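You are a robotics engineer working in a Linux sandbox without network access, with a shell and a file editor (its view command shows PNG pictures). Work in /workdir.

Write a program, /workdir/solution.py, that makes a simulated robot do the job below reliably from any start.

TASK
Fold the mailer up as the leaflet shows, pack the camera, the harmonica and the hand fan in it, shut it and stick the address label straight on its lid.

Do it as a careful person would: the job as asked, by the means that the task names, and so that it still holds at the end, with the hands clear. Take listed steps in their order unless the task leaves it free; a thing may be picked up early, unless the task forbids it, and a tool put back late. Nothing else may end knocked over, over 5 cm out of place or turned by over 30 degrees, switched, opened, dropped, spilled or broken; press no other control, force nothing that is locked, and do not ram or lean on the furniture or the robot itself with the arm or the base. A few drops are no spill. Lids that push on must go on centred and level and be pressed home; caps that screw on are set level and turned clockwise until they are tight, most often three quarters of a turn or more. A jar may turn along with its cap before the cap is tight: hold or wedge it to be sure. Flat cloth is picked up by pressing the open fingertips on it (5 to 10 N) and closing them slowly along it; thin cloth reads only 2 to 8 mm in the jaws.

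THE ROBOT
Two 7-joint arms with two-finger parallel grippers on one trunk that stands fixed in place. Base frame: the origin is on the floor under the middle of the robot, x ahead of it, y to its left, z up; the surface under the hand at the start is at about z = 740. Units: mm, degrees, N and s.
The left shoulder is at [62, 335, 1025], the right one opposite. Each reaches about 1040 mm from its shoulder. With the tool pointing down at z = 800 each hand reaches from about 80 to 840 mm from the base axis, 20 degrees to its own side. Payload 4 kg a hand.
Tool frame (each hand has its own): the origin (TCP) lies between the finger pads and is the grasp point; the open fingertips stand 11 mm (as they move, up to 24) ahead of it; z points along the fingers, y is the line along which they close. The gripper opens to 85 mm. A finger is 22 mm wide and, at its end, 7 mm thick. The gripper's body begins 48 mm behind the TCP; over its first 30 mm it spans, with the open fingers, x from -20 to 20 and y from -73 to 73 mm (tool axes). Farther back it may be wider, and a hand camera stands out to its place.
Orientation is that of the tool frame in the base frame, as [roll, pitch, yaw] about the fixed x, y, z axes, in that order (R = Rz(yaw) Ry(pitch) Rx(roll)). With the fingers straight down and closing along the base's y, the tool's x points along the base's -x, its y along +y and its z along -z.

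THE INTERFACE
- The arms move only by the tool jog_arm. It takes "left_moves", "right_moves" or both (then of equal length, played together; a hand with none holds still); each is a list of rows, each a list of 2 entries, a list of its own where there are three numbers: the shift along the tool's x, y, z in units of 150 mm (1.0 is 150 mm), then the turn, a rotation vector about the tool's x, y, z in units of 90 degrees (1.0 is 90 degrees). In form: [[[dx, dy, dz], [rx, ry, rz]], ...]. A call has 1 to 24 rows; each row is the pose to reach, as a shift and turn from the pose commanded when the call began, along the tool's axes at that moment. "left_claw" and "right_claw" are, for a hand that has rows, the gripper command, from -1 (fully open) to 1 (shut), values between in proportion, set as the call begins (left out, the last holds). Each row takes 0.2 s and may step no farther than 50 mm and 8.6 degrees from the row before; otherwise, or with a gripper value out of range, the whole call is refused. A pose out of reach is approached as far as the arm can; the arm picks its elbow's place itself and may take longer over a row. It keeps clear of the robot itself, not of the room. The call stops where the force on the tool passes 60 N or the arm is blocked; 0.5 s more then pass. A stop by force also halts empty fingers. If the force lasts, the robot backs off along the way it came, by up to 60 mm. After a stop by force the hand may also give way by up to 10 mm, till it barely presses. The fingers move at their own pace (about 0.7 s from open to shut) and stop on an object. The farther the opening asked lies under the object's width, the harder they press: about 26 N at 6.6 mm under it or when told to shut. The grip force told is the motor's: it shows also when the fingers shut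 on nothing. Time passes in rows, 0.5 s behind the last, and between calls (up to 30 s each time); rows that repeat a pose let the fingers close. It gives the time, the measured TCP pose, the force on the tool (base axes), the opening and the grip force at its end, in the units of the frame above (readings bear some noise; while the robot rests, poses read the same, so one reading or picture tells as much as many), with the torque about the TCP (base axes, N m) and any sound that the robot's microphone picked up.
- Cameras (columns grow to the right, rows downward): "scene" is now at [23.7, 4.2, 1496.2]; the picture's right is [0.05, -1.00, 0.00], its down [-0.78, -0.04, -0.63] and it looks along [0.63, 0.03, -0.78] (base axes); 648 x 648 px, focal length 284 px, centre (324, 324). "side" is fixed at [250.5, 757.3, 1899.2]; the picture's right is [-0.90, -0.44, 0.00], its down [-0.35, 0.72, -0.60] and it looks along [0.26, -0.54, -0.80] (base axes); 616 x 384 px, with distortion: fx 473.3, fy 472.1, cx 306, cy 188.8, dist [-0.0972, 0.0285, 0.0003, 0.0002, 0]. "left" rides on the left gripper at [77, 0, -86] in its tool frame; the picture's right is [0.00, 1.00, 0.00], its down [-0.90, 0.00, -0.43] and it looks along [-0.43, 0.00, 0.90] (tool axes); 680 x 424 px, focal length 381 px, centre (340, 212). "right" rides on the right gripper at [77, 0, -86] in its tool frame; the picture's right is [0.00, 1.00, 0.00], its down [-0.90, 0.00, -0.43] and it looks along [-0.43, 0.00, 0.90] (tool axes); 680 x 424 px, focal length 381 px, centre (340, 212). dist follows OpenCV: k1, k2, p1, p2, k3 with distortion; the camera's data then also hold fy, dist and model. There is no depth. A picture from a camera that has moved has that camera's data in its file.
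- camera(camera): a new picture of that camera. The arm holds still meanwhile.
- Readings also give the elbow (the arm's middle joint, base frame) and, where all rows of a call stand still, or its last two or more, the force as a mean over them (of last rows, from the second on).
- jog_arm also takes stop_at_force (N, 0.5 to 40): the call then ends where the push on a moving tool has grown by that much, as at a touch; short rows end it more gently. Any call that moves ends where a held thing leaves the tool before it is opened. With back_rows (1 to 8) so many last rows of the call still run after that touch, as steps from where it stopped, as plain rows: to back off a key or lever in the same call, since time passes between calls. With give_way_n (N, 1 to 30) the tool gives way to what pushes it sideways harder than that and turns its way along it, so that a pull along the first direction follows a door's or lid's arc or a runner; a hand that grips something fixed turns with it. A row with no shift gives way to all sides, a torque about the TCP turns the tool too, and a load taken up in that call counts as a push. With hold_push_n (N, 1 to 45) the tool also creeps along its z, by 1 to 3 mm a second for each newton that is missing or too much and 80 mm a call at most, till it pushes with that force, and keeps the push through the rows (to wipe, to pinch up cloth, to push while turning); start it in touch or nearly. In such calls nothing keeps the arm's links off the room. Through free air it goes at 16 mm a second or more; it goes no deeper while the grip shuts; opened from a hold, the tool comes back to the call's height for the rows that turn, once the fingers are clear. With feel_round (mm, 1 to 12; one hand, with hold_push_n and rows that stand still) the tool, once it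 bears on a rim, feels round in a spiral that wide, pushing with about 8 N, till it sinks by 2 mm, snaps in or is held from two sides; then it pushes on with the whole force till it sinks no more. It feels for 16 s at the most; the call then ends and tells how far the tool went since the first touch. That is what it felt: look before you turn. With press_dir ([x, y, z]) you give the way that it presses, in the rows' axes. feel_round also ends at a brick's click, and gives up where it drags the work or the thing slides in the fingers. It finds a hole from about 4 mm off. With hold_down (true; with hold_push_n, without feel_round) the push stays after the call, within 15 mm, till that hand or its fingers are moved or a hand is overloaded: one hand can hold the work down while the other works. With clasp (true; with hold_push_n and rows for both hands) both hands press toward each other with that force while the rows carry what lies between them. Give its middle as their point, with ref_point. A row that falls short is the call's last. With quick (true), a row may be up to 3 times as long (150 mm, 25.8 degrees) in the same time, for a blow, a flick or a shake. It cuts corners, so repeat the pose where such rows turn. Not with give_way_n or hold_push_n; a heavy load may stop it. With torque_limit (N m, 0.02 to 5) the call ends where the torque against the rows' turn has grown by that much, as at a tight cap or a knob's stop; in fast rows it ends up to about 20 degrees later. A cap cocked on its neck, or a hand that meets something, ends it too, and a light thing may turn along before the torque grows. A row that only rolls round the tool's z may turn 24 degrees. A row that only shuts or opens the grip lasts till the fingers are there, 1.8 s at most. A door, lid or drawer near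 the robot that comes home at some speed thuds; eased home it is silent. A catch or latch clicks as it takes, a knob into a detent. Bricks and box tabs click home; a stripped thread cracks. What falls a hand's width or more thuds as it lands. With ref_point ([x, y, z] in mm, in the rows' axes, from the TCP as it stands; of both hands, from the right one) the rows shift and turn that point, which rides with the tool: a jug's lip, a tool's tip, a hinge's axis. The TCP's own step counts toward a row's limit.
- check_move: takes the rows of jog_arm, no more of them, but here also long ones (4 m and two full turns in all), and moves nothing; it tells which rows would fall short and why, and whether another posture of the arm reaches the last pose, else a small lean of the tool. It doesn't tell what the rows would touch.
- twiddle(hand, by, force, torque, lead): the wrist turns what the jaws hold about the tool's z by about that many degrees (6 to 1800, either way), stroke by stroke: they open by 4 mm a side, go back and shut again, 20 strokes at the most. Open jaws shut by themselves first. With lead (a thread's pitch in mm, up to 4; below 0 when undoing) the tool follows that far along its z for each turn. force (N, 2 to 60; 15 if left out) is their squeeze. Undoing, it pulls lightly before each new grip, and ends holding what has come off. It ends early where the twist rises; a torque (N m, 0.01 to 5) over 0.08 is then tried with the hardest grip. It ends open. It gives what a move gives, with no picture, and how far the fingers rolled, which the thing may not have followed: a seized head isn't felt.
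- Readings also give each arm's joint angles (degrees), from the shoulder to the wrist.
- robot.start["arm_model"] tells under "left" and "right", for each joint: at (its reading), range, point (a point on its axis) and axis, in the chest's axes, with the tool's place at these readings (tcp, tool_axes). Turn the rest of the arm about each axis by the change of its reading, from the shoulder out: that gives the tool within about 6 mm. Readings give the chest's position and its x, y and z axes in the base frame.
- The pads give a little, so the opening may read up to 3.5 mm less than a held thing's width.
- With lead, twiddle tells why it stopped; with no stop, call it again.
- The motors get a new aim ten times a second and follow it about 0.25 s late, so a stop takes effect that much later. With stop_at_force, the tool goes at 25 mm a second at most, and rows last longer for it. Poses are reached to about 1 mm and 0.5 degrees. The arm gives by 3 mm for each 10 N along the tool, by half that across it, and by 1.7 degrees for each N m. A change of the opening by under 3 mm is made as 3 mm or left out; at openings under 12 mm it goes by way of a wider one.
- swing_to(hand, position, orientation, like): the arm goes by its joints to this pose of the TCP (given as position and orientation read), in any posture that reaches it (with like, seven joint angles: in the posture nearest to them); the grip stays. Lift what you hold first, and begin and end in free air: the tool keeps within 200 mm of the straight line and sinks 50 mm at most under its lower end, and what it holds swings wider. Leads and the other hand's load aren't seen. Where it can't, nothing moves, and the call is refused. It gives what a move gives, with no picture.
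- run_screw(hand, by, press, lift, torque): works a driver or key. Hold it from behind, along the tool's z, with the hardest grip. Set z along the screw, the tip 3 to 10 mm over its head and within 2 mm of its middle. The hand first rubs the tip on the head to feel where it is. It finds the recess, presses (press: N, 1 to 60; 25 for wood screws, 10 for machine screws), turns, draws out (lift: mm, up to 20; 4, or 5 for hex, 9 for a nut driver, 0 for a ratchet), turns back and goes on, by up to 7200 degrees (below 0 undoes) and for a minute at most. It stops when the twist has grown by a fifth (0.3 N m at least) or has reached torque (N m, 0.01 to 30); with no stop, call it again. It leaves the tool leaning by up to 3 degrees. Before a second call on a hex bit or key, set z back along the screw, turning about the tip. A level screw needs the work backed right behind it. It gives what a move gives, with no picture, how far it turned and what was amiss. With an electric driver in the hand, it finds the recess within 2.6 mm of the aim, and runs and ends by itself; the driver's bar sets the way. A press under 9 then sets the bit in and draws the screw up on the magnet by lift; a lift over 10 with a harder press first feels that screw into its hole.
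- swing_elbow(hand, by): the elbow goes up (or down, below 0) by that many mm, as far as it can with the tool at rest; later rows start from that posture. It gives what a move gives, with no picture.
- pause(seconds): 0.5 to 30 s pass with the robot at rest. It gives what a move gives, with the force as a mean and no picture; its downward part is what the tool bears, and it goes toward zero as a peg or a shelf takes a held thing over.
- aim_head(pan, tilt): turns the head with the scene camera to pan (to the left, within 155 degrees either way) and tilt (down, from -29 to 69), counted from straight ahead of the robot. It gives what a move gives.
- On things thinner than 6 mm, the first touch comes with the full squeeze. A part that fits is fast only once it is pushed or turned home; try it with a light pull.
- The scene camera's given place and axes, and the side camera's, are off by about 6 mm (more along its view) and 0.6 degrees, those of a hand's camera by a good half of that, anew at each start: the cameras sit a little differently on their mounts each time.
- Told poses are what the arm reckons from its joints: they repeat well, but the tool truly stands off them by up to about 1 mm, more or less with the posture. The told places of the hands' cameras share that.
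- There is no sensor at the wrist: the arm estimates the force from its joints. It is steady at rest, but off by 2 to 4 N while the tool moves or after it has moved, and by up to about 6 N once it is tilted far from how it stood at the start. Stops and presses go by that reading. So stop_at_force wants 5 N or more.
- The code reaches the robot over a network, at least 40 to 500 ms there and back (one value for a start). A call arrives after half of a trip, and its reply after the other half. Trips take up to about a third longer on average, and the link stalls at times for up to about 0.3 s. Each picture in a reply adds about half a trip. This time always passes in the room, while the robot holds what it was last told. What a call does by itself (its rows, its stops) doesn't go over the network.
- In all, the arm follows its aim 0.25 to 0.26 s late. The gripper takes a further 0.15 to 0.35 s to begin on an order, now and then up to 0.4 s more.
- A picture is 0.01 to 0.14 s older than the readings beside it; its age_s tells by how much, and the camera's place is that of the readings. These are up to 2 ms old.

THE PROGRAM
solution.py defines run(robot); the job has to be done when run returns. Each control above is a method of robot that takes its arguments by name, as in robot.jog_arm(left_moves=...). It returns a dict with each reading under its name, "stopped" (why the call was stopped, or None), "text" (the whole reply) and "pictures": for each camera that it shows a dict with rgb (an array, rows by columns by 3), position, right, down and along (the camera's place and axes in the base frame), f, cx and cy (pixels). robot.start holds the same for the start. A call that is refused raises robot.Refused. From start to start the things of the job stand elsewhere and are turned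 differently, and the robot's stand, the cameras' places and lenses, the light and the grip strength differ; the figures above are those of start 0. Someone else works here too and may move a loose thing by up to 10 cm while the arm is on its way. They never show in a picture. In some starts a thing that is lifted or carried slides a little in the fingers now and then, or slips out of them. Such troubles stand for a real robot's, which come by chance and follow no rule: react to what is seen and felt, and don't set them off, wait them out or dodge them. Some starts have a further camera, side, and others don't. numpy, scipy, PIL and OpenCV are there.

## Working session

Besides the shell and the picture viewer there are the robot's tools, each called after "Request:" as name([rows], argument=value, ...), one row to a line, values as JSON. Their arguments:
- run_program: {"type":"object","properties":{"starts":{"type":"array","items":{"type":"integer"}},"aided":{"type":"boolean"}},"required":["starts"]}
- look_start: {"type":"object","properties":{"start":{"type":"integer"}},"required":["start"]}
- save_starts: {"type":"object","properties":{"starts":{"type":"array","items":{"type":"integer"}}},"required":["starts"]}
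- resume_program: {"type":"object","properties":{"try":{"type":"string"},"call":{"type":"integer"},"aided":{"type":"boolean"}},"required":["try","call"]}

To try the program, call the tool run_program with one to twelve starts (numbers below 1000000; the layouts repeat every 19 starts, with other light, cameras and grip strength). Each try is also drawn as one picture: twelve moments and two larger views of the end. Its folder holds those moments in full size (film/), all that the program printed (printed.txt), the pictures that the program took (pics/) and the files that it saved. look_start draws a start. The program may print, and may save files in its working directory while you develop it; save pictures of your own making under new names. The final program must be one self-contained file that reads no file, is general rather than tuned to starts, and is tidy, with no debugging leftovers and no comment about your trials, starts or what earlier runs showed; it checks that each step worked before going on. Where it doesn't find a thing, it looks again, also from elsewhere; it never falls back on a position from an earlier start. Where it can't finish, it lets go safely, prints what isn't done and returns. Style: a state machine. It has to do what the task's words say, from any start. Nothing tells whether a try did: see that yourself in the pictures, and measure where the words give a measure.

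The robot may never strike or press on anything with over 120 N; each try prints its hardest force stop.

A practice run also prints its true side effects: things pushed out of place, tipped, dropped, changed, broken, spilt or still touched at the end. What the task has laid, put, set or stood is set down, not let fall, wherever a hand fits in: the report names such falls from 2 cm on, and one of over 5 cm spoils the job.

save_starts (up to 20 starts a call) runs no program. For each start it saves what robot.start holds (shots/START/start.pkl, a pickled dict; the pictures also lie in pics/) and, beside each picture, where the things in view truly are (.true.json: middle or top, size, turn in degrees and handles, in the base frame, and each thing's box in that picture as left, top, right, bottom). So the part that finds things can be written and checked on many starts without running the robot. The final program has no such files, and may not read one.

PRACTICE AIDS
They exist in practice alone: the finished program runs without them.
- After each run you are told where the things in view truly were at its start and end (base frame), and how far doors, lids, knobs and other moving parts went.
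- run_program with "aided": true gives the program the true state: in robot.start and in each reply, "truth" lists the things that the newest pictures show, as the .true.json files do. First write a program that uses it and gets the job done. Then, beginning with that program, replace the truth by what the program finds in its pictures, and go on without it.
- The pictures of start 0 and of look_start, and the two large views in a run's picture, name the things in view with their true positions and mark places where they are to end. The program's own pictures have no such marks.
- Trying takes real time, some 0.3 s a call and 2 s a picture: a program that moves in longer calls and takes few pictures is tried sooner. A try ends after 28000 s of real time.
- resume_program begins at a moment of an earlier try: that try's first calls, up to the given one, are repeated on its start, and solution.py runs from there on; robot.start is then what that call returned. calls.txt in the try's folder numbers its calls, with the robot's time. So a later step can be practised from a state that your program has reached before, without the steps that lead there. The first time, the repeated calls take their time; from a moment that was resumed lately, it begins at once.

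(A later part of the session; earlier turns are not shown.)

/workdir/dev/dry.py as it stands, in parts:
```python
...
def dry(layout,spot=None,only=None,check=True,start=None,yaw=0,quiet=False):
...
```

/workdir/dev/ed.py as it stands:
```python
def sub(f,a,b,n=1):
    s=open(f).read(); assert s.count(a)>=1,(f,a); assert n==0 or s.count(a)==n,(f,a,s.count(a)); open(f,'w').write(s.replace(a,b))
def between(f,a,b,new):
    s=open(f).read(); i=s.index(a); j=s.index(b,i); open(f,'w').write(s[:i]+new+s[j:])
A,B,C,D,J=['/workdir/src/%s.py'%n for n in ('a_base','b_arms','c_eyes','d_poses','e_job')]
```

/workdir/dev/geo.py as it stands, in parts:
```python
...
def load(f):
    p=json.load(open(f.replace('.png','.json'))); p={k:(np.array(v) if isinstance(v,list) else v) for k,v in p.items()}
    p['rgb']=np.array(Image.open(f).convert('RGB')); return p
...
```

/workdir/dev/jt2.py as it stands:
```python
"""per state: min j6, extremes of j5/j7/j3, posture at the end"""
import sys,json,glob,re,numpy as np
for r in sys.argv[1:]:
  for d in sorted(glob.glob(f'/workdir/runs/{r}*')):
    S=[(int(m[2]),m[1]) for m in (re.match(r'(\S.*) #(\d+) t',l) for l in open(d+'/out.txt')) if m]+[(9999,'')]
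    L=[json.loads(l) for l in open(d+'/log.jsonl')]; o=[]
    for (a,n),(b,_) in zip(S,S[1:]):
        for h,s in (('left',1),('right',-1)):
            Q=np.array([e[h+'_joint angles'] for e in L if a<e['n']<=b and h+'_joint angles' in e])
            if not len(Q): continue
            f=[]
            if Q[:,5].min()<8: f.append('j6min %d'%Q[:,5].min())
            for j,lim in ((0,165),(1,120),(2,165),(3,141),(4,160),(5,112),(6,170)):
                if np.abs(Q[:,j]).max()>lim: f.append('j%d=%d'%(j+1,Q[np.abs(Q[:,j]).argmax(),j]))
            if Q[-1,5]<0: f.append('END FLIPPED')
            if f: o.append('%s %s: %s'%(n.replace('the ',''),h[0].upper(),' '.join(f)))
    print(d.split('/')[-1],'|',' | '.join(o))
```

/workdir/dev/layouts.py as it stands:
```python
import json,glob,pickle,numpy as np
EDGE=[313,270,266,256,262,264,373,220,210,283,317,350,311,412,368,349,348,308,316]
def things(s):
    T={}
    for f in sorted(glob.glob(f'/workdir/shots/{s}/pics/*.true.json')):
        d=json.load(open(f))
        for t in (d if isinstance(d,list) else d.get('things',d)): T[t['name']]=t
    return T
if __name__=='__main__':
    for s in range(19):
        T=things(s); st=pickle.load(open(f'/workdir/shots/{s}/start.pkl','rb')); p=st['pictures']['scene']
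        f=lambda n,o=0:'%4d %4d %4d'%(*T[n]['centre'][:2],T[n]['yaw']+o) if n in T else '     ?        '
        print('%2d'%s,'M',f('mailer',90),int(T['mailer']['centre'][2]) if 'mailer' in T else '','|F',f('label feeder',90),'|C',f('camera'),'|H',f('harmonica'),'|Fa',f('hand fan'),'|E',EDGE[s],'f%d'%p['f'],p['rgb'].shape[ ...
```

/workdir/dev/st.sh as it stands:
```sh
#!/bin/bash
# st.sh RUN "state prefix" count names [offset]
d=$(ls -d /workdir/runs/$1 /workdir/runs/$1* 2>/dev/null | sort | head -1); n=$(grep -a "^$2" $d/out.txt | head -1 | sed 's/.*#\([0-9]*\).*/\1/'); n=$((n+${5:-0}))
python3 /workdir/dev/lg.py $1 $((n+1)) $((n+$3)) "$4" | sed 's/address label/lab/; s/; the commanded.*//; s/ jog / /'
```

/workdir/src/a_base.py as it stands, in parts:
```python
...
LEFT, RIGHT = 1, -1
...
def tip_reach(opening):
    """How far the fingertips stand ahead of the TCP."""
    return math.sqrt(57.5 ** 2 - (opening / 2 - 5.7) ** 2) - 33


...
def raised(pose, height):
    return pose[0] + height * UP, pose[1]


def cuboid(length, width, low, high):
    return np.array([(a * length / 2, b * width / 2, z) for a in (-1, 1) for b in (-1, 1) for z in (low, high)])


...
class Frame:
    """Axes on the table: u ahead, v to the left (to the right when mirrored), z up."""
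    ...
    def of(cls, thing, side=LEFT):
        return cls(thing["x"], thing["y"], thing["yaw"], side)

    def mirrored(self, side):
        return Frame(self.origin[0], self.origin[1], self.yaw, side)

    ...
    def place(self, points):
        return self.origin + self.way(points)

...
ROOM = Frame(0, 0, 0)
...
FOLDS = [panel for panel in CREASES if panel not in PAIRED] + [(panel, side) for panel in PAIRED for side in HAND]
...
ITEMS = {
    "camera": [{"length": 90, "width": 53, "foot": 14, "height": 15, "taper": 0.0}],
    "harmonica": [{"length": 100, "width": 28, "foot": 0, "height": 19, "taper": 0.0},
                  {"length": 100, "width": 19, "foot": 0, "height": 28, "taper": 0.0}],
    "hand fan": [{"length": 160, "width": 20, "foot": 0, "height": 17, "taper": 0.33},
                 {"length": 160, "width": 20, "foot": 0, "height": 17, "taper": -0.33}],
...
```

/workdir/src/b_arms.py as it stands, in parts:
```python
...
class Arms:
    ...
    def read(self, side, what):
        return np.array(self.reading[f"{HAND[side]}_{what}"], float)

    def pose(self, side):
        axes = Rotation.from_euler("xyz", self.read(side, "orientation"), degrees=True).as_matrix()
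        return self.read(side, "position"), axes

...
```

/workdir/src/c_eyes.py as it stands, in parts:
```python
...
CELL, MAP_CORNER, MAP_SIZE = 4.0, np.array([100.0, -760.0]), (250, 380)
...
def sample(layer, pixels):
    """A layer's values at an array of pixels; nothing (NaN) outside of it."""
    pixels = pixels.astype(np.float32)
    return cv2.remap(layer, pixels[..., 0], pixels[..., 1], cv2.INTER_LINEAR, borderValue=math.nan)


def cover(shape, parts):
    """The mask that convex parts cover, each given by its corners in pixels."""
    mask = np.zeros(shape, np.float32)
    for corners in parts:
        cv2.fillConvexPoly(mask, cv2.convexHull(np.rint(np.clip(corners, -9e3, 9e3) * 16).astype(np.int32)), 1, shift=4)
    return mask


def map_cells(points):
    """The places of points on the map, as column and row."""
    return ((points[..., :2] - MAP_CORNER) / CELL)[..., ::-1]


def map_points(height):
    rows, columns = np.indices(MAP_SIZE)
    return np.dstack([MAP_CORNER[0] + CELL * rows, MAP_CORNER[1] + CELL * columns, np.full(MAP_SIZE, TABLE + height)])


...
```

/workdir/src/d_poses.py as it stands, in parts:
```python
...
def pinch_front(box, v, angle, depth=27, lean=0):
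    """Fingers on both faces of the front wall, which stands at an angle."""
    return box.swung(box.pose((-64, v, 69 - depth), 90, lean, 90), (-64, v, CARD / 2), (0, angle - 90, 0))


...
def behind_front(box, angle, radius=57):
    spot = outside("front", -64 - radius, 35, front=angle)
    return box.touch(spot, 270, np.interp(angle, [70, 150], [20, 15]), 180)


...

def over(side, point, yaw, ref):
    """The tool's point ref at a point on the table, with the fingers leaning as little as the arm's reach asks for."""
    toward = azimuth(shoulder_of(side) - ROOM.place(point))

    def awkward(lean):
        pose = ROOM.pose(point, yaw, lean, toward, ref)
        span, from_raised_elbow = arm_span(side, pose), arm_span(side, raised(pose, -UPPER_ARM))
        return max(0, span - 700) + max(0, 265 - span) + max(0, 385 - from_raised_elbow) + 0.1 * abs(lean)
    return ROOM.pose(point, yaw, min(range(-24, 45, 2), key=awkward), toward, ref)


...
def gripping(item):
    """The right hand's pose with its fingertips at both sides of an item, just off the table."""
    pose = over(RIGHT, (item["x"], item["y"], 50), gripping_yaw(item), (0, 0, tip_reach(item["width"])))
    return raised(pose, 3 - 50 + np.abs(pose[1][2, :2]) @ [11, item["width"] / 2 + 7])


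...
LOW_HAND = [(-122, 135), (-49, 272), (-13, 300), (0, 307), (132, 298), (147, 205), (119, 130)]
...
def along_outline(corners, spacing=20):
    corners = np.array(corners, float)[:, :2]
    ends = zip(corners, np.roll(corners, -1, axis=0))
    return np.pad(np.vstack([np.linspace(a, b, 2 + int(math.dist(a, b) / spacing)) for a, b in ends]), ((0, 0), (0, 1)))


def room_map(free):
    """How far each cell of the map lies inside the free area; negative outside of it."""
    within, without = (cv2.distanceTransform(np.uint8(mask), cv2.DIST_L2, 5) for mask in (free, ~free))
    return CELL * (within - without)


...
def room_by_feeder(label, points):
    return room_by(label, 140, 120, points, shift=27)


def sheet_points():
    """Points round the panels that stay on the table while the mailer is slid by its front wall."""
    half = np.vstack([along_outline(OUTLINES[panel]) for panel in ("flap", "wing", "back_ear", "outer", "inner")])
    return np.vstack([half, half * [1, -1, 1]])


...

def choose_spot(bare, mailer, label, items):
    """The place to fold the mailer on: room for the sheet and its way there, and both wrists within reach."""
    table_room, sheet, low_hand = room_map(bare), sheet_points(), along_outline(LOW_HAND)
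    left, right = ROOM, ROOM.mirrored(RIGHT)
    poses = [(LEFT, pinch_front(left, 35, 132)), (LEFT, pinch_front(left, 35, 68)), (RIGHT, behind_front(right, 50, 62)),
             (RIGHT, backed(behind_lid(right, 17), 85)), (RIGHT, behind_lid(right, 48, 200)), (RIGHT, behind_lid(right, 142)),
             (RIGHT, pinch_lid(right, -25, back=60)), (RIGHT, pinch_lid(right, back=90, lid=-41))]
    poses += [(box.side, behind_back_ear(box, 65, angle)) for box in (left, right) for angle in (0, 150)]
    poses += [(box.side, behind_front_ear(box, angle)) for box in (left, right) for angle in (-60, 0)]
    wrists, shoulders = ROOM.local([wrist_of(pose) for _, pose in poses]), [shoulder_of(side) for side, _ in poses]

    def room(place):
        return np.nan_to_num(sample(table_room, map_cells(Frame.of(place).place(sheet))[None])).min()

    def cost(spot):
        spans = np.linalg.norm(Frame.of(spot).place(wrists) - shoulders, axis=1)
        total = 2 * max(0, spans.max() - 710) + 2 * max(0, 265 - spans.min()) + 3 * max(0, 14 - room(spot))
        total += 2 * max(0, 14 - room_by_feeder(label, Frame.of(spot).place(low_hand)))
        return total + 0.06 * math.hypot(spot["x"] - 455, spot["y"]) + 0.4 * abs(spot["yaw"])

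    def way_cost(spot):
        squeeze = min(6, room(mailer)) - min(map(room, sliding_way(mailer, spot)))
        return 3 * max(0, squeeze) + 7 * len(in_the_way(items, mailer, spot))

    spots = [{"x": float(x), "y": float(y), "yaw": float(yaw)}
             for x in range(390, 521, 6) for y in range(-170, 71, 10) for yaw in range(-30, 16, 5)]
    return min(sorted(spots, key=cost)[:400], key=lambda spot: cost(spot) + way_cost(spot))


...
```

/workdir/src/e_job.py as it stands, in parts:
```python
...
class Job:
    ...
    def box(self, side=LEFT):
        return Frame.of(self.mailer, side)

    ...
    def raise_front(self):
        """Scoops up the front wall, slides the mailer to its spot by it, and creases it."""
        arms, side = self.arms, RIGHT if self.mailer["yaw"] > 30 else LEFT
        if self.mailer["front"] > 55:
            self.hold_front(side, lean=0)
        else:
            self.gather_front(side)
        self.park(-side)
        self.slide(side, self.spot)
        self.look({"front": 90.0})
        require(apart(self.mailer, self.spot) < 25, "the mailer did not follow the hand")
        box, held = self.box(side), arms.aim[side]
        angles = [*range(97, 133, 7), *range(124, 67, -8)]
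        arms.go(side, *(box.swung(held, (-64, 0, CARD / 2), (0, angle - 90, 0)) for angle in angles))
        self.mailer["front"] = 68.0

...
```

```bash
cd /workdir; python3 - <<'EOF'
exec(open('/workdir/dev/ed.py').read())
sub(D,'def over(side, point, yaw, ref):','def over(side, point, yaw, ref, reach=700):')
sub(D,'return max(0, span - 700) + max(0, 265 - span)','return max(0, span - reach) + max(0, 265 - span)')
sub(D,'min(range(-24, 45, 2), key=awkward)','min(range(-24, 45), key=awkward)')
sub(D,'''(0, 0, tip_reach(item["width"])))
    return raised(pose, 3 - 50 + np.abs(pose[1][2, :2]) @ [11, item["width"] / 2 + 7])''','''(0, 0, tip_reach(item["width"])), 717)
    return raised(pose, 3 - 50 + np.abs(pose[1][2, :2]) @ [11, item["width"] / 2])''')
EOF
cat dev/t_plan.py; python3 - <<'EOF'
import json,glob
MOCK=1
for f in ('a_base','b_arms','c_eyes','d_poses'): exec(open(f'/workdir/src/{f}.py').read())
for s in range(19):
    T={}
    for f in glob.glob(f'/workdir/shots/{s}/pics/*.true.json'):
        d=json.load(open(f)); 
        for t in (d if isinstance(d,list) else d.get('things',d.get('truth'))): T[t['name']]=t
    o=[]
    for n in ITEMS:
        if n not in T: continue
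        t=T[n]; it={**ITEMS[n][0],'x':t['centre'][0],'y':t['centre'][1],'yaw':t['yaw']}
        p=gripping(it); o.append('%s(%d %d y%d) r%d lean %.0f dz %.1f'%(n[:6],it['x'],it['y'],it['yaw'],math.hypot(it['x']-62,it['y']+335),math.degrees(math.acos(-p[1][2,2])),abs(p[1][2,1])*it['width']))
    print(s,' | '.join(o))
EOF
```

```text
exec(open('/workdir/dev/dry.py').read().split("if __name__")[0])
import time,json
from PIL import Image
FOOT=[850,800,770,800,800,785,935,777,730,777,800,833,840,950,907,893,890,835,840]
ims=[]; S={}
for s in range(19):
    T=things(s); P=lambda n,o=0:{'x':T[n]['centre'][0],'y':T[n]['centre'][1],'yaw':T[n]['yaw']+o}
    blank={**dict.fromkeys(FOLDS,0.0),**P('mailer',90)}; label=P('address label',90)
    X=map_points(0); bare=(X[...,0]>EDGE[s])&(X[...,0]<FOOT[s])
    parts=[item_shape({**P(n),**ITEMS[n][0]})[0] for n in ITEMS]+[Frame.of(label).place(cuboid(118,120,0,0)+[38,0,0])]
    parts=[np.vstack([p,p+(p-[20,0,740])*h/750*[1,1,0]]) for p,h in zip(parts,(20,20,20,80))]
    bare&=cover(MAP_SIZE,[map_cells(p) for p in parts[3:]])==0; items={n:{**P(n),**ITEMS[n][0]} for n in ITEMS}
    t=time.time(); spot=choose_spot(bare,blank,label,items); S[s]=spot
    print(s,list(spot.values()),'feeder %.0f'%room_by_feeder(label,Frame.of(spot).place(along_outline(LOW_HAND))),[(n,free_place(bare,blank,spot,items,n).tolist()) for n in in_the_way(items,blank,spot)],end=' | ')
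    im=np.dstack([bare*120]*3).astype('u1')
    im[...,0]+=(cover(MAP_SIZE,[map_cells(p) for p in mailer_shape({**blank,**spot})])*130).astype('u1')
    im[...,2]+=(cover(MAP_SIZE,[map_cells(p) for p in mailer_shape(blank)])*90).astype('u1')
    im[...,1]+=(cover(MAP_SIZE,[map_cells(Frame.of(spot).place(along_outline(LOW_HAND)))])*90).astype('u1')
    im=np.ascontiguousarray(im[::-1,::-1][40:230,50:345]); cv2.putText(im,str(s),(5,20),0,.7,(255,255,0),2); ims.append(im)
ims.append(ims[0]*0); Image.fromarray(np.vstack([np.hstack(ims[i:i+4]) for i in range(0,20,4)])).save('/workdir/v/a.png'); json.dump(S,open('/workdir/v/spots.json','w')); print(time.time()-t)
0 camera(588 -354 y-36) r526 lean 0 dz 0.0 | harmon(422 -371 y90) r361 lean 0 dz 0.0 | hand f(750 -205 y-110) r700 lean 0 dz 0.0
1 camera(464 -458 y7) r420 lean 0 dz 0.0 | harmon(351 -401 y-138) r296 lean 0 dz 0.0 | hand f(656 -388 y-165) r596 lean 0 dz 0.0
2 camera(422 -415 y-77) r368 lean 0 dz 0.0 | harmon(704 -291 y48) r643 lean 0 dz 0.0 | hand f(559 -345 y-129) r497 lean 0 dz 0.0
3 camera(361 -322 y7) r299 lean 0 dz 0.0 | harmon(659 -388 y107) r599 lean 0 dz 0.0 | hand f(545 -408 y-126) r488 lean 0 dz 0.0
4 camera(398 -498 y-142) r373 lean 0 dz 0.0 | harmon(504 -377 y-69) r443 lean 0 dz 0.0 | hand f(638 -416 y122) r581 lean 0 dz 0.0
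5 camera(378 -306 y-161) r317 lean 0 dz 0.0 | harmon(539 -393 y-64) r480 lean 0 dz 0.0 | hand f(581 -215 y-141) r532 lean 0 dz 0.0
6 camera(448 -330 y-33) r386 lean 0 dz 0.0 | harmon(701 -403 y-85) r642 lean 0 dz 0.0 | hand f(527 -522 y-108) r501 lean 0 dz 0.0
7 camera(310 -281 y32) r253 lean 0 dz 0.0 | harmon(423 -309 y-123) r361 lean 0 dz 0.0 | hand f(588 -410 y93) r531 lean 0 dz 0.0
8 camera(352 -453 y-124) r313 lean 0 dz 0.0 | harmon(587 -250 y-118) r531 lean 0 dz 0.0 | hand f(596 -421 y126) r540 lean 0 dz 0.0
9 camera(404 -245 y15) r353 lean 0 dz 0.0 | harmon(358 -389 y-28) r300 lean 0 dz 0.0 | hand f(677 -355 y20) r615 lean 0 dz 0.0
10 camera(802 -273 y-94) r742 lean 6 dz 5.5 | harmon(650 -218 y-143) r599 lean 0 dz 0.0 | hand f(525 -373 y104) r464 lean 0 dz 0.0
11 camera(572 -248 y-179) r517 lean 0 dz 0.0 | harmon(621 -343 y55) r559 lean 0 dz 0.0 | hand f(741 -315 y103) r679 lean 0 dz 0.0
12 camera(709 -342 y-167) r647 lean 0 dz 0.0 | harmon(476 -480 y-35) r438 lean 0 dz 0.0 | hand f(592 -492 y104) r552 lean 0 dz 0.0
13 camera(814 -415 y115) r756 lean 8 dz 6.3 | harmon(621 -341 y-19) r559 lean 0 dz 0.0 | hand f(853 -231 y-142) r797 lean 15 dz 2.6
14 camera(524 -340 y52) r462 lean 0 dz 0.0 | harmon(686 -276 y-158) r626 lean 0 dz 0.0 | hand f(658 -452 y-44) r607 lean 0 dz 0.0
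15 camera(534 -526 y28) r509 lean 0 dz 0.0 | harmon(771 -255 y-160) r713 lean 1 dz 0.1 | hand f(818 -376 y-127) r757 lean 8 dz 2.3
16 camera(472 -376 y-57) r412 lean 0 dz 0.0 | harmon(590 -376 y67) r529 lean 0 dz 0.0 | hand f(703 -282 y92) r643 lean 0 dz 0.0
17 camera(383 -189 y70) r352 lean 0 dz 0.0 | harmon(440 -339 y68) r378 lean 0 dz 0.0 | hand f(601 -383 y-161) r541 lean 0 dz 0.0
18 camera(452 -350 y123) r390 lean 0 dz 0.0 | harmon(566 -276 y-61) r507 lean 0 dz 0.0 | hand f(787 -295 y117) r726 lean 3 dz 1.0
```

```bash
cd /workdir; time python3 dev/t_plan.py | tr '|' '\n'; cat dev/dry_all.py; grep -a "raise the back\|TROUBLE\|#4[0-9] \|#5[0-9] " runs/086_start23/out.txt | head
```

```text
0 [438.0, -20.0, 0.0] feeder 14 [] 
 1 [396.0, -30.0, 0.0] feeder 15 [] 
 2 [402.0, -10.0, 0.0] feeder 16 [] 
 3 [390.0, -50.0, 5.0] feeder 14 [('camera', [360.0, -380.0])] 
 4 [420.0, -120.0, -10.0] feeder -13 [('harmonica', [532.0, -468.0]), ('hand fan', [684.0, -472.0])] 
 5 [450.0, 0.0, 0.0] feeder 71 [('hand fan', [668.0, -352.0])] 
 6 [456.0, -40.0, 0.0] feeder 30 [('camera', [452.0, -396.0])] 
 7 [444.0, 0.0, 0.0] feeder 56 [] 
 8 [396.0, -40.0, 0.0] feeder 17 [('harmonica', [456.0, -368.0])] 
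 9 [444.0, -20.0, 0.0] feeder 18 [('camera', [468.0, -344.0])] 
 10 [456.0, 0.0, 0.0] feeder 47 [('harmonica', [648.0, -324.0])] 
 11 [456.0, 60.0, 0.0] feeder 16 [] 
 12 [444.0, -90.0, -5.0] feeder 14 [] 
 13 [492.0, 0.0, 0.0] feeder 43 [] 
 14 [450.0, -20.0, 0.0] feeder 13 [] 
 15 [450.0, -70.0, 0.0] feeder 16 [] 
 16 [456.0, 0.0, 0.0] feeder 59 [] 
 17 [456.0, 0.0, 0.0] feeder 52 [('camera', [388.0, -464.0])] 
 18 [456.0, 0.0, 0.0] feeder 30 [] 
 1.128859519958496
exec(open('/workdir/dev/dry.py').read().split("if __name__")[0])
import json
S=json.load(open('/workdir/v/spots.json'))
for s in sys.argv[1:]:
    p=S[s]; out,low,t=dry(int(s),(p['x'],p['y']),yaw=p['yaw']); print(s,list(p.values()))
    for d in out.values():
        for k in list(d):
            if (k=='hands' and d[k]>=18) or ('body low' in k and d[k]>=0) or ('near (' in k and d[k]>=3): del d[k]
    show(out)
  #56 [420 -121 -10.3] err 0 0 -0
raise the back wall #57 t137
  TROUBLE #85 stopped in row 9 (left hand): the force on the tool passed its limit at 67 N (the readings are from after the stop); the commanded pose is now the measured one
raise the back wall #96 t232
  TROUBLE #100 stopped in row 9 (left hand): the force on the tool passed its limit at 64 N (the readings are from after the stop); the commanded pose is now the measured one
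raise the back wall #111 t267
  TROUBLE #115 stopped in row 8 (left hand): the force on the tool passed its limit at 62 N (the readings are from after the stop); the commanded pose is now the measured one
raise the back wall #126 t302
  TROUBLE #130 stopped in row 9 (left hand): the force on the tool passed its limit at 65 N (the readings are from after the stop); the commanded pose is now the measured one
Stopped because stopped in row 9 (left hand): the force on the tool passed its limit at 65 N (the readings are from after the stop); the commanded pose is now the measured one. Not done: raise the back wall, set the front wall upright, fold the right ears in, fold the left ears in, raise the left wall, raise the right wall, lock the left wall, lock the right wall, press the walls home, pack the camera, pack the harmonica, pack the hand fan, fold the right wing, fold the left wing, fold the tuck flap, shut the lid, peel the label, lay the label on, press the label down.
real	0m21.584s
user	0m21.673s
sys	0m0.080s
```

```bash
cd /workdir; cat > dev/t_plan4.py <<'EOF'
exec(open('/workdir/dev/dry.py').read().split("if __name__")[0])
FOOT=[850,800,770,800,800,785,935,777,730,777,800,833,840,950,907,893,890,835,840]
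s=int(sys.argv[1])
T=things(s); P=lambda n,o=0:{'x':T[n]['centre'][0],'y':T[n]['centre'][1],'yaw':T[n]['yaw']+o}
blank={**dict.fromkeys(FOLDS,0.0),**P('mailer',90)}; label=P('address label',90); print(label,EDGE[s])
X=map_points(0); bare=(X[...,0]>EDGE[s])&(X[...,0]<FOOT[s])
p=Frame.of(label).place(cuboid(118,120,0,0)+[38,0,0]); p=np.vstack([p,p+(p-[20,0,740])*80/750*[1,1,0]]); bare&=cover(MAP_SIZE,[map_cells(p)])==0
table_room, sheet, low_hand = room_map(bare), sheet_points(), along_outline(LOW_HAND)
left, right = ROOM, ROOM.mirrored(RIGHT)
src=open('/workdir/src/d_poses.py').read(); i=src.index('    poses = [(LEFT, pinch_front(left'); j=src.index('    def room(place)')
import textwrap; exec(textwrap.dedent(src[i:j]))
out=[]
for x in range(390,521,6):
  for y in range(-200,71,10):
    for yaw in range(-30,16,5):
        sp={'x':x,'y':y,'yaw':yaw}; F=Frame.of(sp); spans=np.linalg.norm(F.place(wrists)-shoulders,axis=1)
        room=np.nan_to_num(sample(table_room, map_cells(F.place(sheet))[None])).min(); fe=room_by_feeder(label,F.place(low_hand))
        if fe>2: out.append((2*max(0,spans.max()-710)+2*max(0,265-spans.min())+3*max(0,14-room)+2*max(0,14-fe),x,y,yaw,round(spans.max()),int(spans.argmax()),round(spans.min()),int(spans.argmin()),round(room),round(fe)))
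for o in sorted(out)[:14]: print(round(o[0]),o[1:])
EOF
python3 dev/t_plan4.py 4; grep -a "#[0-9]* \[" runs/083_start4/out.txt | head -3;  grep -a "TROUBLE" runs/083_start4/out.txt; python3 dev/jt2.py 083_start4; grep -ac "short by" runs/083_start4/log.jsonl
```

```text
{'x': 385.0, 'y': 234.0, 'yaw': -12.0} 262
66 (432, -140, -15, 743, 0, 266, 15, 41, 14)
70 (426, -140, -15, 739, 0, 260, 15, 44, 12)
73 (432, -130, -15, 737, 0, 265, 11, 37, 4)
73 (438, -130, -15, 741, 0, 271, 11, 35, 9)
73 (426, -130, -15, 732, 0, 260, 11, 38, 5)
75 (438, -140, -15, 748, 0, 271, 15, 35, 16)
78 (420, -130, -15, 727, 0, 254, 11, 38, 3)
80 (450, -110, -15, 738, 0, 276, 11, 13, 3)
80 (420, -140, -15, 734, 0, 254, 15, 38, 9)
80 (444, -130, -15, 746, 0, 276, 11, 29, 10)
81 (432, -150, -15, 750, 0, 264, 2, 41, 24)
82 (450, -140, -10, 747, 0, 266, 2, 23, 10)
83 (456, -120, -15, 749, 0, 284, 11, 17, 11)
83 (426, -150, -15, 745, 0, 259, 15, 44, 20)
  #56 [416 -150 -14.9] err 2 -0 0 front=120(89)
  #63 [415 -150 -15.6] err 2 1 0 front=63
  #77 [428 -152 -14.7] err -1 3 0 front=90(62) back=21(16) lid=-1(4) Rwing=0(20)
  TROUBLE #103 a hand could not reach its pose
083_start4 | find things L: j7=175 | make room L: j7=170 | raise front wall L: j7=175 | raise front wall R: j4=143 | raise back wall L: j6min 7 j7=175 | raise back wall R: j4=143 j7=175 | set front wall upright R: j1=176 j4=143 j7=-175 | set front wall upright R: j4=143 j7=175 | fold right ears in R: j4=144 j7=175 | fold right wing R: j6min -41 | fold left wing L: j6min -29 | peel label L: j7=171
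4
```

```bash
cd /workdir; python3 - <<'EOF'
exec(open('/workdir/dev/ed.py').read())
sub(D,'''def choose_spot(bare''','''def sliding_hand(mailer):
    return RIGHT if mailer["yaw"] > 30 else LEFT


def choose_spot(bare''')
sub(D,'''    poses = [(LEFT, pinch_front(left, 35, 132)), (LEFT, pinch_front(left, 35, 68)), (RIGHT, behind_front(right, 50, 62)),
''','''    poses = [(LEFT, pinch_front(left, 35, 68)), (RIGHT, behind_front(right, 50, 62)),
''')
sub(D,'''    poses += [(box.side, behind_back_ear''','''    poses += [(box.side, pinch_front(box, 35, angle)) for box in [ROOM.mirrored(sliding_hand(mailer))] for angle in (68, 132)]
    poses += [(box.side, behind_back_ear''')
sub(D,'''        total += 2 * max(0, 14 - room_by_feeder(label, Frame.of(spot).place(low_hand)))
''','''        total += 0.3 * max(0, 16 - room_by_feeder(label, Frame.of(spot).place(low_hand))) ** 2
''')
sub(J,'RIGHT if self.mailer["yaw"] > 30 else LEFT','sliding_hand(self.mailer)')
sub('/workdir/dev/t_plan4.py',"poses = [(LEFT, pinch_front(left'); j","poses = [(LEFT, pinch_front(left'); mailer=blank; j")
EOF
python3 dev/t_plan4.py 4;  python3 dev/t_plan.py | tr '|' '\n'
```

```text
{'x': 385.0, 'y': 234.0, 'yaw': -12.0} 262
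0 (438, -150, -15, 602, 3, 268, 1, 35, 25)
0 (438, -140, -15, 596, 3, 271, 16, 35, 16)
0 (444, -150, -15, 606, 3, 271, 1, 29, 27)
0 (444, -140, -15, 600, 3, 277, 16, 29, 19)
0 (450, -180, -20, 649, 9, 268, 16, 25, 69)
0 (450, -170, -20, 647, 9, 268, 16, 25, 61)
0 (450, -160, -20, 644, 9, 265, 12, 25, 52)
0 (450, -160, -15, 617, 3, 267, 1, 23, 39)
0 (450, -150, -15, 611, 3, 274, 1, 23, 30)
0 (450, -140, -15, 606, 9, 282, 1, 23, 21)
0 (456, -180, -20, 655, 9, 272, 1, 19, 72)
0 (456, -170, -20, 652, 9, 274, 16, 19, 64)
0 (456, -160, -20, 650, 9, 271, 12, 19, 56)
0 (456, -160, -15, 622, 3, 271, 1, 17, 41)
0 [456.0, -30.0, 0.0] feeder 23 [] 
 1 [396.0, -30.0, 0.0] feeder 15 [] 
 2 [402.0, -10.0, 0.0] feeder 16 [] 
 3 [390.0, -50.0, 5.0] feeder 14 [('camera', [360.0, -380.0])] 
 4 [432.0, -140.0, -15.0] feeder 14 [('harmonica', [532.0, -500.0]), ('hand fan', [684.0, -492.0])] 
 5 [450.0, 0.0, 0.0] feeder 71 [('hand fan', [668.0, -352.0])] 
 6 [456.0, -40.0, 0.0] feeder 30 [('camera', [452.0, -396.0])] 
 7 [444.0, 0.0, 0.0] feeder 56 [] 
 8 [396.0, -40.0, 0.0] feeder 17 [('harmonica', [456.0, -368.0])] 
 9 [444.0, -20.0, 0.0] feeder 18 [('camera', [468.0, -344.0])] 
 10 [456.0, 0.0, 0.0] feeder 47 [('harmonica', [648.0, -324.0])] 
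 11 [456.0, 60.0, 0.0] feeder 16 [] 
 12 [426.0, -90.0, -5.0] feeder 16 [] 
 13 [492.0, 0.0, 0.0] feeder 43 [] 
 14 [450.0, -20.0, 0.0] feeder 13 [] 
 15 [450.0, -70.0, 0.0] feeder 16 [] 
 16 [456.0, 0.0, 0.0] feeder 59 [] 
 17 [456.0, 0.0, 0.0] feeder 52 [('camera', [388.0, -464.0])] 
 18 [456.0, 0.0, 0.0] feeder 30 [] 
 1.1769464015960693
```

```bash
cd /workdir; python3 dev/b.py
```

```text
(no output)
```

Request:
run_program(starts=[23,10,32,31], aided=true)

```text
start 23: the program ran to its end; ended at 996 s after 437 calls; force stops 0; side effects: none; picture: runs/096_start23/film.png
truly, at the start (base frame, mm): mailer middle [546.0, -128.0, 741.0], turned -42.0 degrees; camera middle [398.0, -498.0, 750.0], turned -142.0 degrees; mailer inside top [548.0, -125.0, 743.0], turned -42.0 degrees; harmonica middle [504.0, -377.0, 749.0], turned -69.0 degrees; hand fan middle [638.0, -416.0, 748.0], turned 122.0 degrees; address label middle [385.0, 234.0, 815.0], turned -102.0 degrees; mailer left inner wall middle [386.0, 14.0, 741.0], turned to 0.0 degrees (shut 90.0, open 0.0); mailer left wall top middle [414.0, -11.0, 741.0], turned to 0.0 degrees (shut 90.0, open 0.0); mailer left outer wall middle [443.0, -36.0, 741.0], turned to 0.0 degrees (shut 90.0, open 0.0); mailer left front ear middle [385.0, -115.0, 741.0], turned to -0.0 degrees (shut 90.0, open 0.0); mailer left back ear middle [514.0, 31.0, 741.0], turned to 0.0 degrees (shut 90.0, open 0.0); label feeder middle [422.0, 226.0, 777.0], turned -102.0 degrees; mailer front wall middle [480.0, -201.0, 741.0], turned to 0.0 degrees (shut 90.0, open 0.0); mailer back wall middle [611.0, -54.0, 741.0], turned to -0.0 degrees (shut 90.0, open 0.0); mailer left lid wing middle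 [588.0, 97.0, 741.0], turned to 0.0 degrees (shut 90.0, open 0.0); mailer lid middle [676.0, 19.0, 741.0], turned to -0.0 degrees (shut 90.0, open 0.0)
truly, at the end (base frame, mm): mailer middle [461.0, 10.0, 741.0], turned -91.0 degrees; camera middle [463.0, 37.0, 753.0], turned -1.0 degrees; mailer inside top [465.0, 10.0, 743.0], turned -91.0 degrees; harmonica middle [462.0, -24.0, 752.0], turned -1.0 degrees; hand fan middle [448.0, 13.0, 771.0], turned 90.0 degrees; address label middle [467.0, 14.0, 810.0], turned -93.0 degrees; label feeder middle [422.0, 226.0, 777.0], turned -102.0 degrees; mailer left wall top middle [463.0, 110.0, 811.0], turned to 89.6 degrees (shut 90.0, open 0.0); mailer right wall top middle [460.0, -90.0, 810.0], turned to 92.1 degrees (shut 90.0, open 0.0); mailer left outer wall middle [463.0, 114.0, 776.0], turned to 89.6 degrees (shut 90.0, open 0.0); mailer right outer wall middle [460.0, -94.0, 776.0], turned to 89.6 degrees (shut 90.0, open 0.0); mailer right lid wing middle [461.0, -80.0, 782.0], turned to 94.1 degrees (shut 90.0, open 0.0); mailer left lid wing middle [464.0, 99.0, 782.0], turned to 96.2 degrees (shut 90.0, open 0.0); mailer left front ear middle [427.0, 111.0, 775.0], turned to 89.6 degrees (shut 90.0, open 0.0); mailer right front ear middle [424.0, -90.0, 775.0], turned to 89.6 degrees (shut 90.0, open 0.0); mailer left inner wall middle [463.0, 106.0, 777.0], turned to 89.8 degrees (shut 90.0, open 0.0)
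truly, parts that move: mailer left inner wall turns from 90 (shut) to 0 (open) degrees: 0 at the start, 0 to 110.1 on the way, 89.8 at the end; mailer left wall top turns from 90 (shut) to 0 (open) degrees: 0 at the start, -0.9 to 98.8 on the way, 89.6 at the end; mailer left outer wall turns from 90 (shut) to 0 (open) degrees: 0 at the start, 0 to 90.4 on the way, 89.6 at the end; mailer left front ear turns from 90 (shut) to 0 (open) degrees: -0 at the start, -78.8 to 170.7 on the way, 89.6 at the end; mailer left back ear turns from 90 (shut) to 0 (open) degrees: 0 at the start, -2.9 to 90 on the way, 89.6 at the end; mailer front wall turns from 90 (shut) to 0 (open) degrees: 0 at the start, 0 to 161.4 on the way, 89.4 at the end; mailer back wall turns from 90 (shut) to 0 (open) degrees: -0 at the start, -0 to 91.1 on the way, 90.6 at the end; mailer left lid wing turns from 90 (shut) to 0 (open) degrees: 0 at the start, 0 to 169.6 on the way, 96.2 at the end
  #434 [461 11 -1.0] err -0 1 -0 Lwing=99
   label [4.8 3.6] -1.7 0.9186046511627907
FAILS []

start 10: the program ran to its end; ended at 871 s after 413 calls; force stops 0; side effects: none; picture: runs/096_start10/film.png
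truly, at the start (base frame, mm): mailer middle [477.0, 24.0, 741.0], turned -111.0 degrees; camera middle [802.0, -273.0, 750.0], turned -94.0 degrees; mailer inside top [481.0, 23.0, 743.0], turned -111.0 degrees; harmonica middle [650.0, -218.0, 749.0], turned -143.0 degrees; hand fan middle [525.0, -373.0, 748.0], turned 104.0 degrees; address label middle [414.0, 405.0, 815.0], turned -68.0 degrees; mailer left outer wall middle [525.0, 154.0, 741.0], turned to 0.0 degrees (shut 90.0, open 0.0); mailer left wall top middle [539.0, 189.0, 741.0], turned to 0.0 degrees (shut 90.0, open 0.0); mailer left inner wall middle [552.0, 224.0, 741.0], turned to 0.0 degrees (shut 90.0, open 0.0); mailer left back ear middle [613.0, 111.0, 741.0], turned to 0.0 degrees (shut 90.0, open 0.0); mailer left front ear middle [431.0, 179.0, 741.0], turned to -0.0 degrees (shut 90.0, open 0.0); mailer back wall middle [569.0, -10.0, 741.0], turned to -0.0 degrees (shut 90.0, open 0.0); mailer front wall middle [385.0, 59.0, 741.0], turned to 0.0 degrees (shut 90.0, open 0.0); mailer left lid wing middle [702.0, 66.0, 741.0], turned to 0.0 degrees (shut 90.0, open 0.0); mailer right inner wall middle [402.0, -175.0, 741.0], turned to 0.0 degrees (shut 90.0, open 0.0); mailer right wall top middle [415.0, -140.0, 741.0], turned to 0.0 degrees (shut 90.0, open 0.0)
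truly, at the end (base frame, mm): mailer middle [459.0, 11.0, 741.0], turned -90.0 degrees; camera middle [459.0, 38.0, 753.0], turned 1.0 degrees; mailer inside top [463.0, 11.0, 743.0], turned -90.0 degrees; harmonica middle [460.0, -22.0, 752.0], turned 0.0 degrees; hand fan middle [446.0, 13.0, 771.0], turned 93.0 degrees; address label middle [463.0, 12.0, 810.0], turned -91.0 degrees; mailer right wall top middle [458.0, -89.0, 810.0], turned to 92.9 degrees (shut 90.0, open 0.0); mailer left wall top middle [459.0, 111.0, 810.0], turned to 91.2 degrees (shut 90.0, open 0.0); mailer right outer wall middle [458.0, -92.0, 776.0], turned to 89.6 degrees (shut 90.0, open 0.0); mailer left outer wall middle [459.0, 115.0, 776.0], turned to 89.6 degrees (shut 90.0, open 0.0); mailer left lid wing middle [460.0, 102.0, 782.0], turned to 93.5 degrees (shut 90.0, open 0.0); mailer right lid wing middle [459.0, -79.0, 782.0], turned to 94.8 degrees (shut 90.0, open 0.0); mailer left front ear middle [424.0, 112.0, 775.0], turned to 89.6 degrees (shut 90.0, open 0.0); mailer right front ear middle [423.0, -89.0, 775.0], turned to 89.6 degrees (shut 90.0, open 0.0); mailer left inner wall middle [459.0, 108.0, 776.0], turned to 88.2 degrees (shut 90.0, open 0.0); mailer right inner wall middle [458.0, -85.0, 776.0], turned to 86.5 degrees (shut 90.0, open 0.0)
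truly, parts that move: mailer left outer wall turns from 90 (shut) to 0 (open) degrees: 0 at the start, 0 to 90.4 on the way, 89.6 at the end; mailer left wall top turns from 90 (shut) to 0 (open) degrees: 0 at the start, -1.2 to 99.2 on the way, 91.2 at the end; mailer left inner wall turns from 90 (shut) to 0 (open) degrees: 0 at the start, 0 to 106.8 on the way, 88.2 at the end; mailer left back ear turns from 90 (shut) to 0 (open) degrees: 0 at the start, -2.9 to 90 on the way, 89.6 at the end; mailer left front ear turns from 90 (shut) to 0 (open) degrees: -0 at the start, -77.4 to 167 on the way, 89.6 at the end; mailer back wall turns from 90 (shut) to 0 (open) degrees: -0 at the start, -0 to 91.1 on the way, 90.6 at the end; mailer front wall turns from 90 (shut) to 0 (open) degrees: 0 at the start, 0 to 161 on the way, 89.4 at the end; mailer left lid wing turns from 90 (shut) to 0 (open) degrees: 0 at the start, 0 to 169.4 on the way, 93.5 at the end
  #410 [459 12 -0.4] err -0 1 -0 Lwing=96 Rwing=94 Rinner=90(86)
   label [3.7 0.6] -0.3 0.8857142857142857
FAILS []

start 32: the program ran to its end; ended at 768 s after 408 calls; force stops 0; side effects: none; picture: runs/096_start32/film.png
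truly, at the start (base frame, mm): mailer middle [505.0, -29.0, 741.0], turned -90.0 degrees; camera middle [814.0, -415.0, 750.0], turned 115.0 degrees; mailer inside top [509.0, -29.0, 743.0], turned -90.0 degrees; harmonica middle [621.0, -341.0, 749.0], turned -19.0 degrees; hand fan middle [853.0, -231.0, 748.0], turned -142.0 degrees; address label middle [713.0, 365.0, 815.0], turned -94.0 degrees; mailer right inner wall middle [504.0, -242.0, 741.0], turned to 0.0 degrees (shut 90.0, open 0.0); mailer left outer wall middle [506.0, 109.0, 741.0], turned to 0.0 degrees (shut 90.0, open 0.0); mailer left wall top middle [506.0, 147.0, 741.0], turned to 0.0 degrees (shut 90.0, open 0.0); mailer left back ear middle [603.0, 99.0, 741.0], turned to 0.0 degrees (shut 90.0, open 0.0); mailer left inner wall middle [507.0, 184.0, 741.0], turned to 0.0 degrees (shut 90.0, open 0.0); mailer right wall top middle [504.0, -205.0, 741.0], turned to 0.0 degrees (shut 90.0, open 0.0); mailer left front ear middle [409.0, 100.0, 741.0], turned to -0.0 degrees (shut 90.0, open 0.0); mailer back wall middle [604.0, -30.0, 741.0], turned to -0.0 degrees (shut 90.0, open 0.0); mailer right outer wall middle [505.0, -167.0, 741.0], turned to 0.0 degrees (shut 90.0, open 0.0); mailer left lid wing middle [702.0, 87.0, 741.0], turned to 0.0 degrees (shut 90.0, open 0.0)
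truly, at the end (base frame, mm): mailer middle [480.0, 6.0, 741.0], turned -90.0 degrees; camera middle [482.0, 34.0, 753.0], turned -179.0 degrees; mailer inside top [484.0, 6.0, 743.0], turned -90.0 degrees; harmonica middle [484.0, -27.0, 752.0], turned 0.0 degrees; hand fan middle [471.0, 6.0, 771.0], turned -91.0 degrees; address label middle [484.0, 7.0, 810.0], turned -91.0 degrees; mailer right wall top middle [480.0, -94.0, 810.0], turned to 92.4 degrees (shut 90.0, open 0.0); mailer left wall top middle [480.0, 106.0, 811.0], turned to 89.0 degrees (shut 90.0, open 0.0); mailer right outer wall middle [480.0, -98.0, 776.0], turned to 89.6 degrees (shut 90.0, open 0.0); mailer right lid wing middle [481.0, -84.0, 782.0], turned to 94.1 degrees (shut 90.0, open 0.0); mailer right front ear middle [444.0, -94.0, 775.0], turned to 89.6 degrees (shut 90.0, open 0.0); mailer left outer wall middle [480.0, 109.0, 776.0], turned to 89.6 degrees (shut 90.0, open 0.0); mailer left lid wing middle [481.0, 97.0, 782.0], turned to 92.0 degrees (shut 90.0, open 0.0); mailer right inner wall middle [480.0, -91.0, 776.0], turned to 87.0 degrees (shut 90.0, open 0.0); mailer left front ear middle [445.0, 106.0, 775.0], turned to 89.6 degrees (shut 90.0, open 0.0); mailer left inner wall middle [480.0, 102.0, 777.0], turned to 90.4 degrees (shut 90.0, open 0.0)
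truly, parts that move: mailer right inner wall turns from 90 (shut) to 0 (open) degrees: 0 at the start, 0 to 100.5 on the way, 87 at the end; mailer left outer wall turns from 90 (shut) to 0 (open) degrees: 0 at the start, 0 to 90.4 on the way, 89.6 at the end; mailer left wall top turns from 90 (shut) to 0 (open) degrees: 0 at the start, -1.1 to 98.6 on the way, 89 at the end; mailer left back ear turns from 90 (shut) to 0 (open) degrees: 0 at the start, -2.9 to 90 on the way, 89.6 at the end; mailer left inner wall turns from 90 (shut) to 0 (open) degrees: 0 at the start, 0 to 106.6 on the way, 90.4 at the end; mailer right wall top turns from 90 (shut) to 0 (open) degrees: 0 at the start, 0 to 99.3 on the way, 92.4 at the end; mailer left front ear turns from 90 (shut) to 0 (open) degrees: -0 at the start, -78.4 to 167.8 on the way, 89.6 at the end; mailer back wall turns from 90 (shut) to 0 (open) degrees: -0 at the start, -0 to 91.1 on the way, 90.6 at the end
  #405 [480 7 0.1] err -0 1 0 lid=86
   label [4.2 1.2] -0.9 0.9162011173184358
FAILS []

start 31: the program ran to its end; ended at 780 s after 397 calls; force stops 0; side effects: none; picture: runs/096_start31/film.png
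truly, at the start (base frame, mm): mailer middle [536.0, -117.0, 741.0], turned -85.0 degrees; camera middle [709.0, -342.0, 750.0], turned -167.0 degrees; mailer inside top [540.0, -116.0, 743.0], turned -85.0 degrees; harmonica middle [476.0, -480.0, 749.0], turned -35.0 degrees; hand fan middle [592.0, -492.0, 748.0], turned 104.0 degrees; address label middle [521.0, 295.0, 815.0], turned -58.0 degrees; mailer left front ear middle [428.0, 4.0, 741.0], turned to -0.0 degrees (shut 90.0, open 0.0); mailer left outer wall middle [524.0, 21.0, 741.0], turned to 0.0 degrees (shut 90.0, open 0.0); mailer front wall middle [438.0, -125.0, 741.0], turned to 0.0 degrees (shut 90.0, open 0.0); mailer left wall top middle [521.0, 58.0, 741.0], turned to 0.0 degrees (shut 90.0, open 0.0); mailer left inner wall middle [518.0, 96.0, 741.0], turned to 0.0 degrees (shut 90.0, open 0.0); mailer right inner wall middle [553.0, -329.0, 741.0], turned to 0.0 degrees (shut 90.0, open 0.0); mailer left back ear middle [622.0, 20.0, 741.0], turned to 0.0 degrees (shut 90.0, open 0.0); mailer right wall top middle [550.0, -292.0, 741.0], turned to 0.0 degrees (shut 90.0, open 0.0); mailer right front ear middle [449.0, -253.0, 741.0], turned to -0.0 degrees (shut 90.0, open 0.0); mailer back wall middle [634.0, -109.0, 741.0], turned to -0.0 degrees (shut 90.0, open 0.0)
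truly, at the end (base frame, mm): mailer middle [462.0, 11.0, 741.0], turned -89.0 degrees; camera middle [464.0, 38.0, 753.0], turned 1.0 degrees; mailer inside top [466.0, 11.0, 743.0], turned -89.0 degrees; harmonica middle [464.0, -23.0, 752.0], turned 1.0 degrees; hand fan middle [450.0, 14.0, 771.0], turned 92.0 degrees; address label middle [468.0, 15.0, 810.0], turned -94.0 degrees; mailer left wall top middle [461.0, 111.0, 810.0], turned to 90.5 degrees (shut 90.0, open 0.0); mailer right wall top middle [463.0, -90.0, 811.0], turned to 89.6 degrees (shut 90.0, open 0.0); mailer left outer wall middle [461.0, 114.0, 776.0], turned to 89.6 degrees (shut 90.0, open 0.0); mailer left lid wing middle [462.0, 101.0, 782.0], turned to 93.9 degrees (shut 90.0, open 0.0); mailer right outer wall middle [463.0, -93.0, 776.0], turned to 89.6 degrees (shut 90.0, open 0.0); mailer right lid wing middle [464.0, -79.0, 782.0], turned to 95.0 degrees (shut 90.0, open 0.0); mailer left front ear middle [425.0, 110.0, 775.0], turned to 89.6 degrees (shut 90.0, open 0.0); mailer right front ear middle [427.0, -90.0, 775.0], turned to 89.6 degrees (shut 90.0, open 0.0); mailer left inner wall middle [461.0, 107.0, 776.0], turned to 89.0 degrees (shut 90.0, open 0.0); mailer right inner wall middle [463.0, -86.0, 777.0], turned to 89.8 degrees (shut 90.0, open 0.0)
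truly, parts that move: mailer left front ear turns from 90 (shut) to 0 (open) degrees: -0 at the start, -78.1 to 168.1 on the way, 89.6 at the end; mailer left outer wall turns from 90 (shut) to 0 (open) degrees: 0 at the start, 0 to 90.4 on the way, 89.6 at the end; mailer front wall turns from 90 (shut) to 0 (open) degrees: 0 at the start, 0 to 161.2 on the way, 89.4 at the end; mailer left wall top turns from 90 (shut) to 0 (open) degrees: 0 at the start, -1.1 to 98.9 on the way, 90.5 at the end; mailer left inner wall turns from 90 (shut) to 0 (open) degrees: 0 at the start, 0 to 107.1 on the way, 89 at the end; mailer right inner wall turns from 90 (shut) to 0 (open) degrees: 0 at the start, 0 to 105.3 on the way, 89.8 at the end; mailer left back ear turns from 90 (shut) to 0 (open) degrees: 0 at the start, -2.8 to 90 on the way, 89.6 at the end; mailer right wall top turns from 90 (shut) to 0 (open) degrees: 0 at the start, 0 to 99 on the way, 89.6 at the end
  #394 [462 10 0.6] err 0 -1 -0 Lwing=96
   label [5.9 3.1] -4.0 0.8314606741573034
FAILS []
```

```bash
cd /workdir; for r in 096_start31 096_start23; do sed -n '/^peel/,$p' runs/$r/out.txt | cut -c1-150; done; dev/st.sh 096_start31 "lay the label" 22 "address label" | cut -c1-200; cat dev/t_yaw.py
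```

```text
peel the label #354 t684
lay the label on #362 t709
   label [ 6.7 -1. ] 0.1 0.5
press the label down #369 t727
  #377 [462 10 0.6] err 0 -0 -0 Lwing=96
   label [5.8 3.1] -4.1 0.8305084745762712
  #394 [462 10 0.6] err 0 -1 -0 Lwing=96
   label [5.9 3.1] -4.0 0.8314606741573034
peel the label #394 t885
lay the label on #402 t915
   label [5.3 1. ] 0.5 0.5
press the label down #409 t934
  #417 [461 10 -1.1] err -0 0 -0 lid=86 Lwing=99
   label [4.9 3.6] -1.7 0.9302325581395349
  #434 [461 11 -1.0] err -0 1 -0 Lwing=99
   label [4.8 3.6] -1.7 0.9186046511627907
363 L(10 23 200) w0.4 f(-3 -2 -2) M(0 0 1 0) lab(11 1 158 -90) 
364 L(8 24 170) w0.4 f(-1 -2 -1) M(0 0 1 0) lab(27 2 132 -93) 
365 L(-12 24 112) w0.4 f(-2 -3 -2) M(0 0 1 0) lab(6 0 95 -89) 
366 L(-11 24 104) w0.4 f(-3 -3 -1) M(0 0 1 0) lab(5 0 91 -90) 
368 R(33 -13 107) w0.0 f(-2 1 1) M(0 0 1 0) lab(5 0 91 -90) 
369 R(33 -13 72) w0.0 f(-3 -2 16) M(0 0 1 0) lab(5 0 91 -90) 
370 L(-11 23 105) w12.1 f(-3 -2 -2) M(0 0 1 0) lab(6 0 91 -90) 
371 L(-11 82 115) w12.1 f(-3 -4 -1) M(0 0 1 0) lab(11 4 88 -96) 
372 L(-22 215 300) w0.0 f(-2 -3 -3) M(0 0 1 0) lab(11 4 88 -96) 
373 R(33 -13 101) w0.0 f(-2 1 1) M(0 0 1 0) lab(6 4 70 -95) 
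374 R(-27 -215 300) w0.0 f(-1 3 3) M(0 0 1 0) lab(6 4 70 -95) 
381 R(39 1 102) w0.0 f(-2 1 1) M(-0 0 1 0) lab(6 4 70 -95) 
382 R(43 42 84) w0.0 f(-1 2 1) M(-0 0 1 0) lab(6 5 70 -95) 
383 R(37 -41 83) w0.0 f(-0 2 0) M(-0 0 1 0) lab(6 5 70 -95) 
384 R(21 44 83) w0.0 f(-3 3 0) M(-0 1 1 0) lab(6 5 70 -95) 
"""label's true yaw against the box, call by call"""
import sys,json,glob,re,pickle,numpy as np
MOCK=1
for f in ('a_base','b_arms'): exec(open(f'/workdir/src/{f}.py').read())
for r in sys.argv[1:]:
  for d in sorted(glob.glob(f'/workdir/runs/{r}*')):
    C=[c for c in (pickle.load(open(f,'rb')) for f in sorted(glob.glob(d+'/ck_*.pkl'))) if c['state'].startswith('lay')]
    if not C: continue
    c=C[-1]; T={}; o=[]; last=None
    for e in map(json.loads,open(d+'/log.jsonl')):
        if e['control']=='look': continue
        T.update({t['name']:t for t in e.get('truth',[])})
        if e['n']>c['calls'] and e['control']=='jog_arm':
            l,m=T['address label'],T['mailer']; p=Frame(*m['centre'][:2],m['yaw']+90).local(l['centre'])
            s='%.0f'%wrap(l['yaw']-m['yaw'])
            if len(o)<11: o.append(s+('@%.0f'%p[2] if p[2]>73 else ''))
    print(d.split('/')[-1].ljust(12),'slant',c['job']['hold']['slant'],' '.join(o),'| end',s,p[:2].round())
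```

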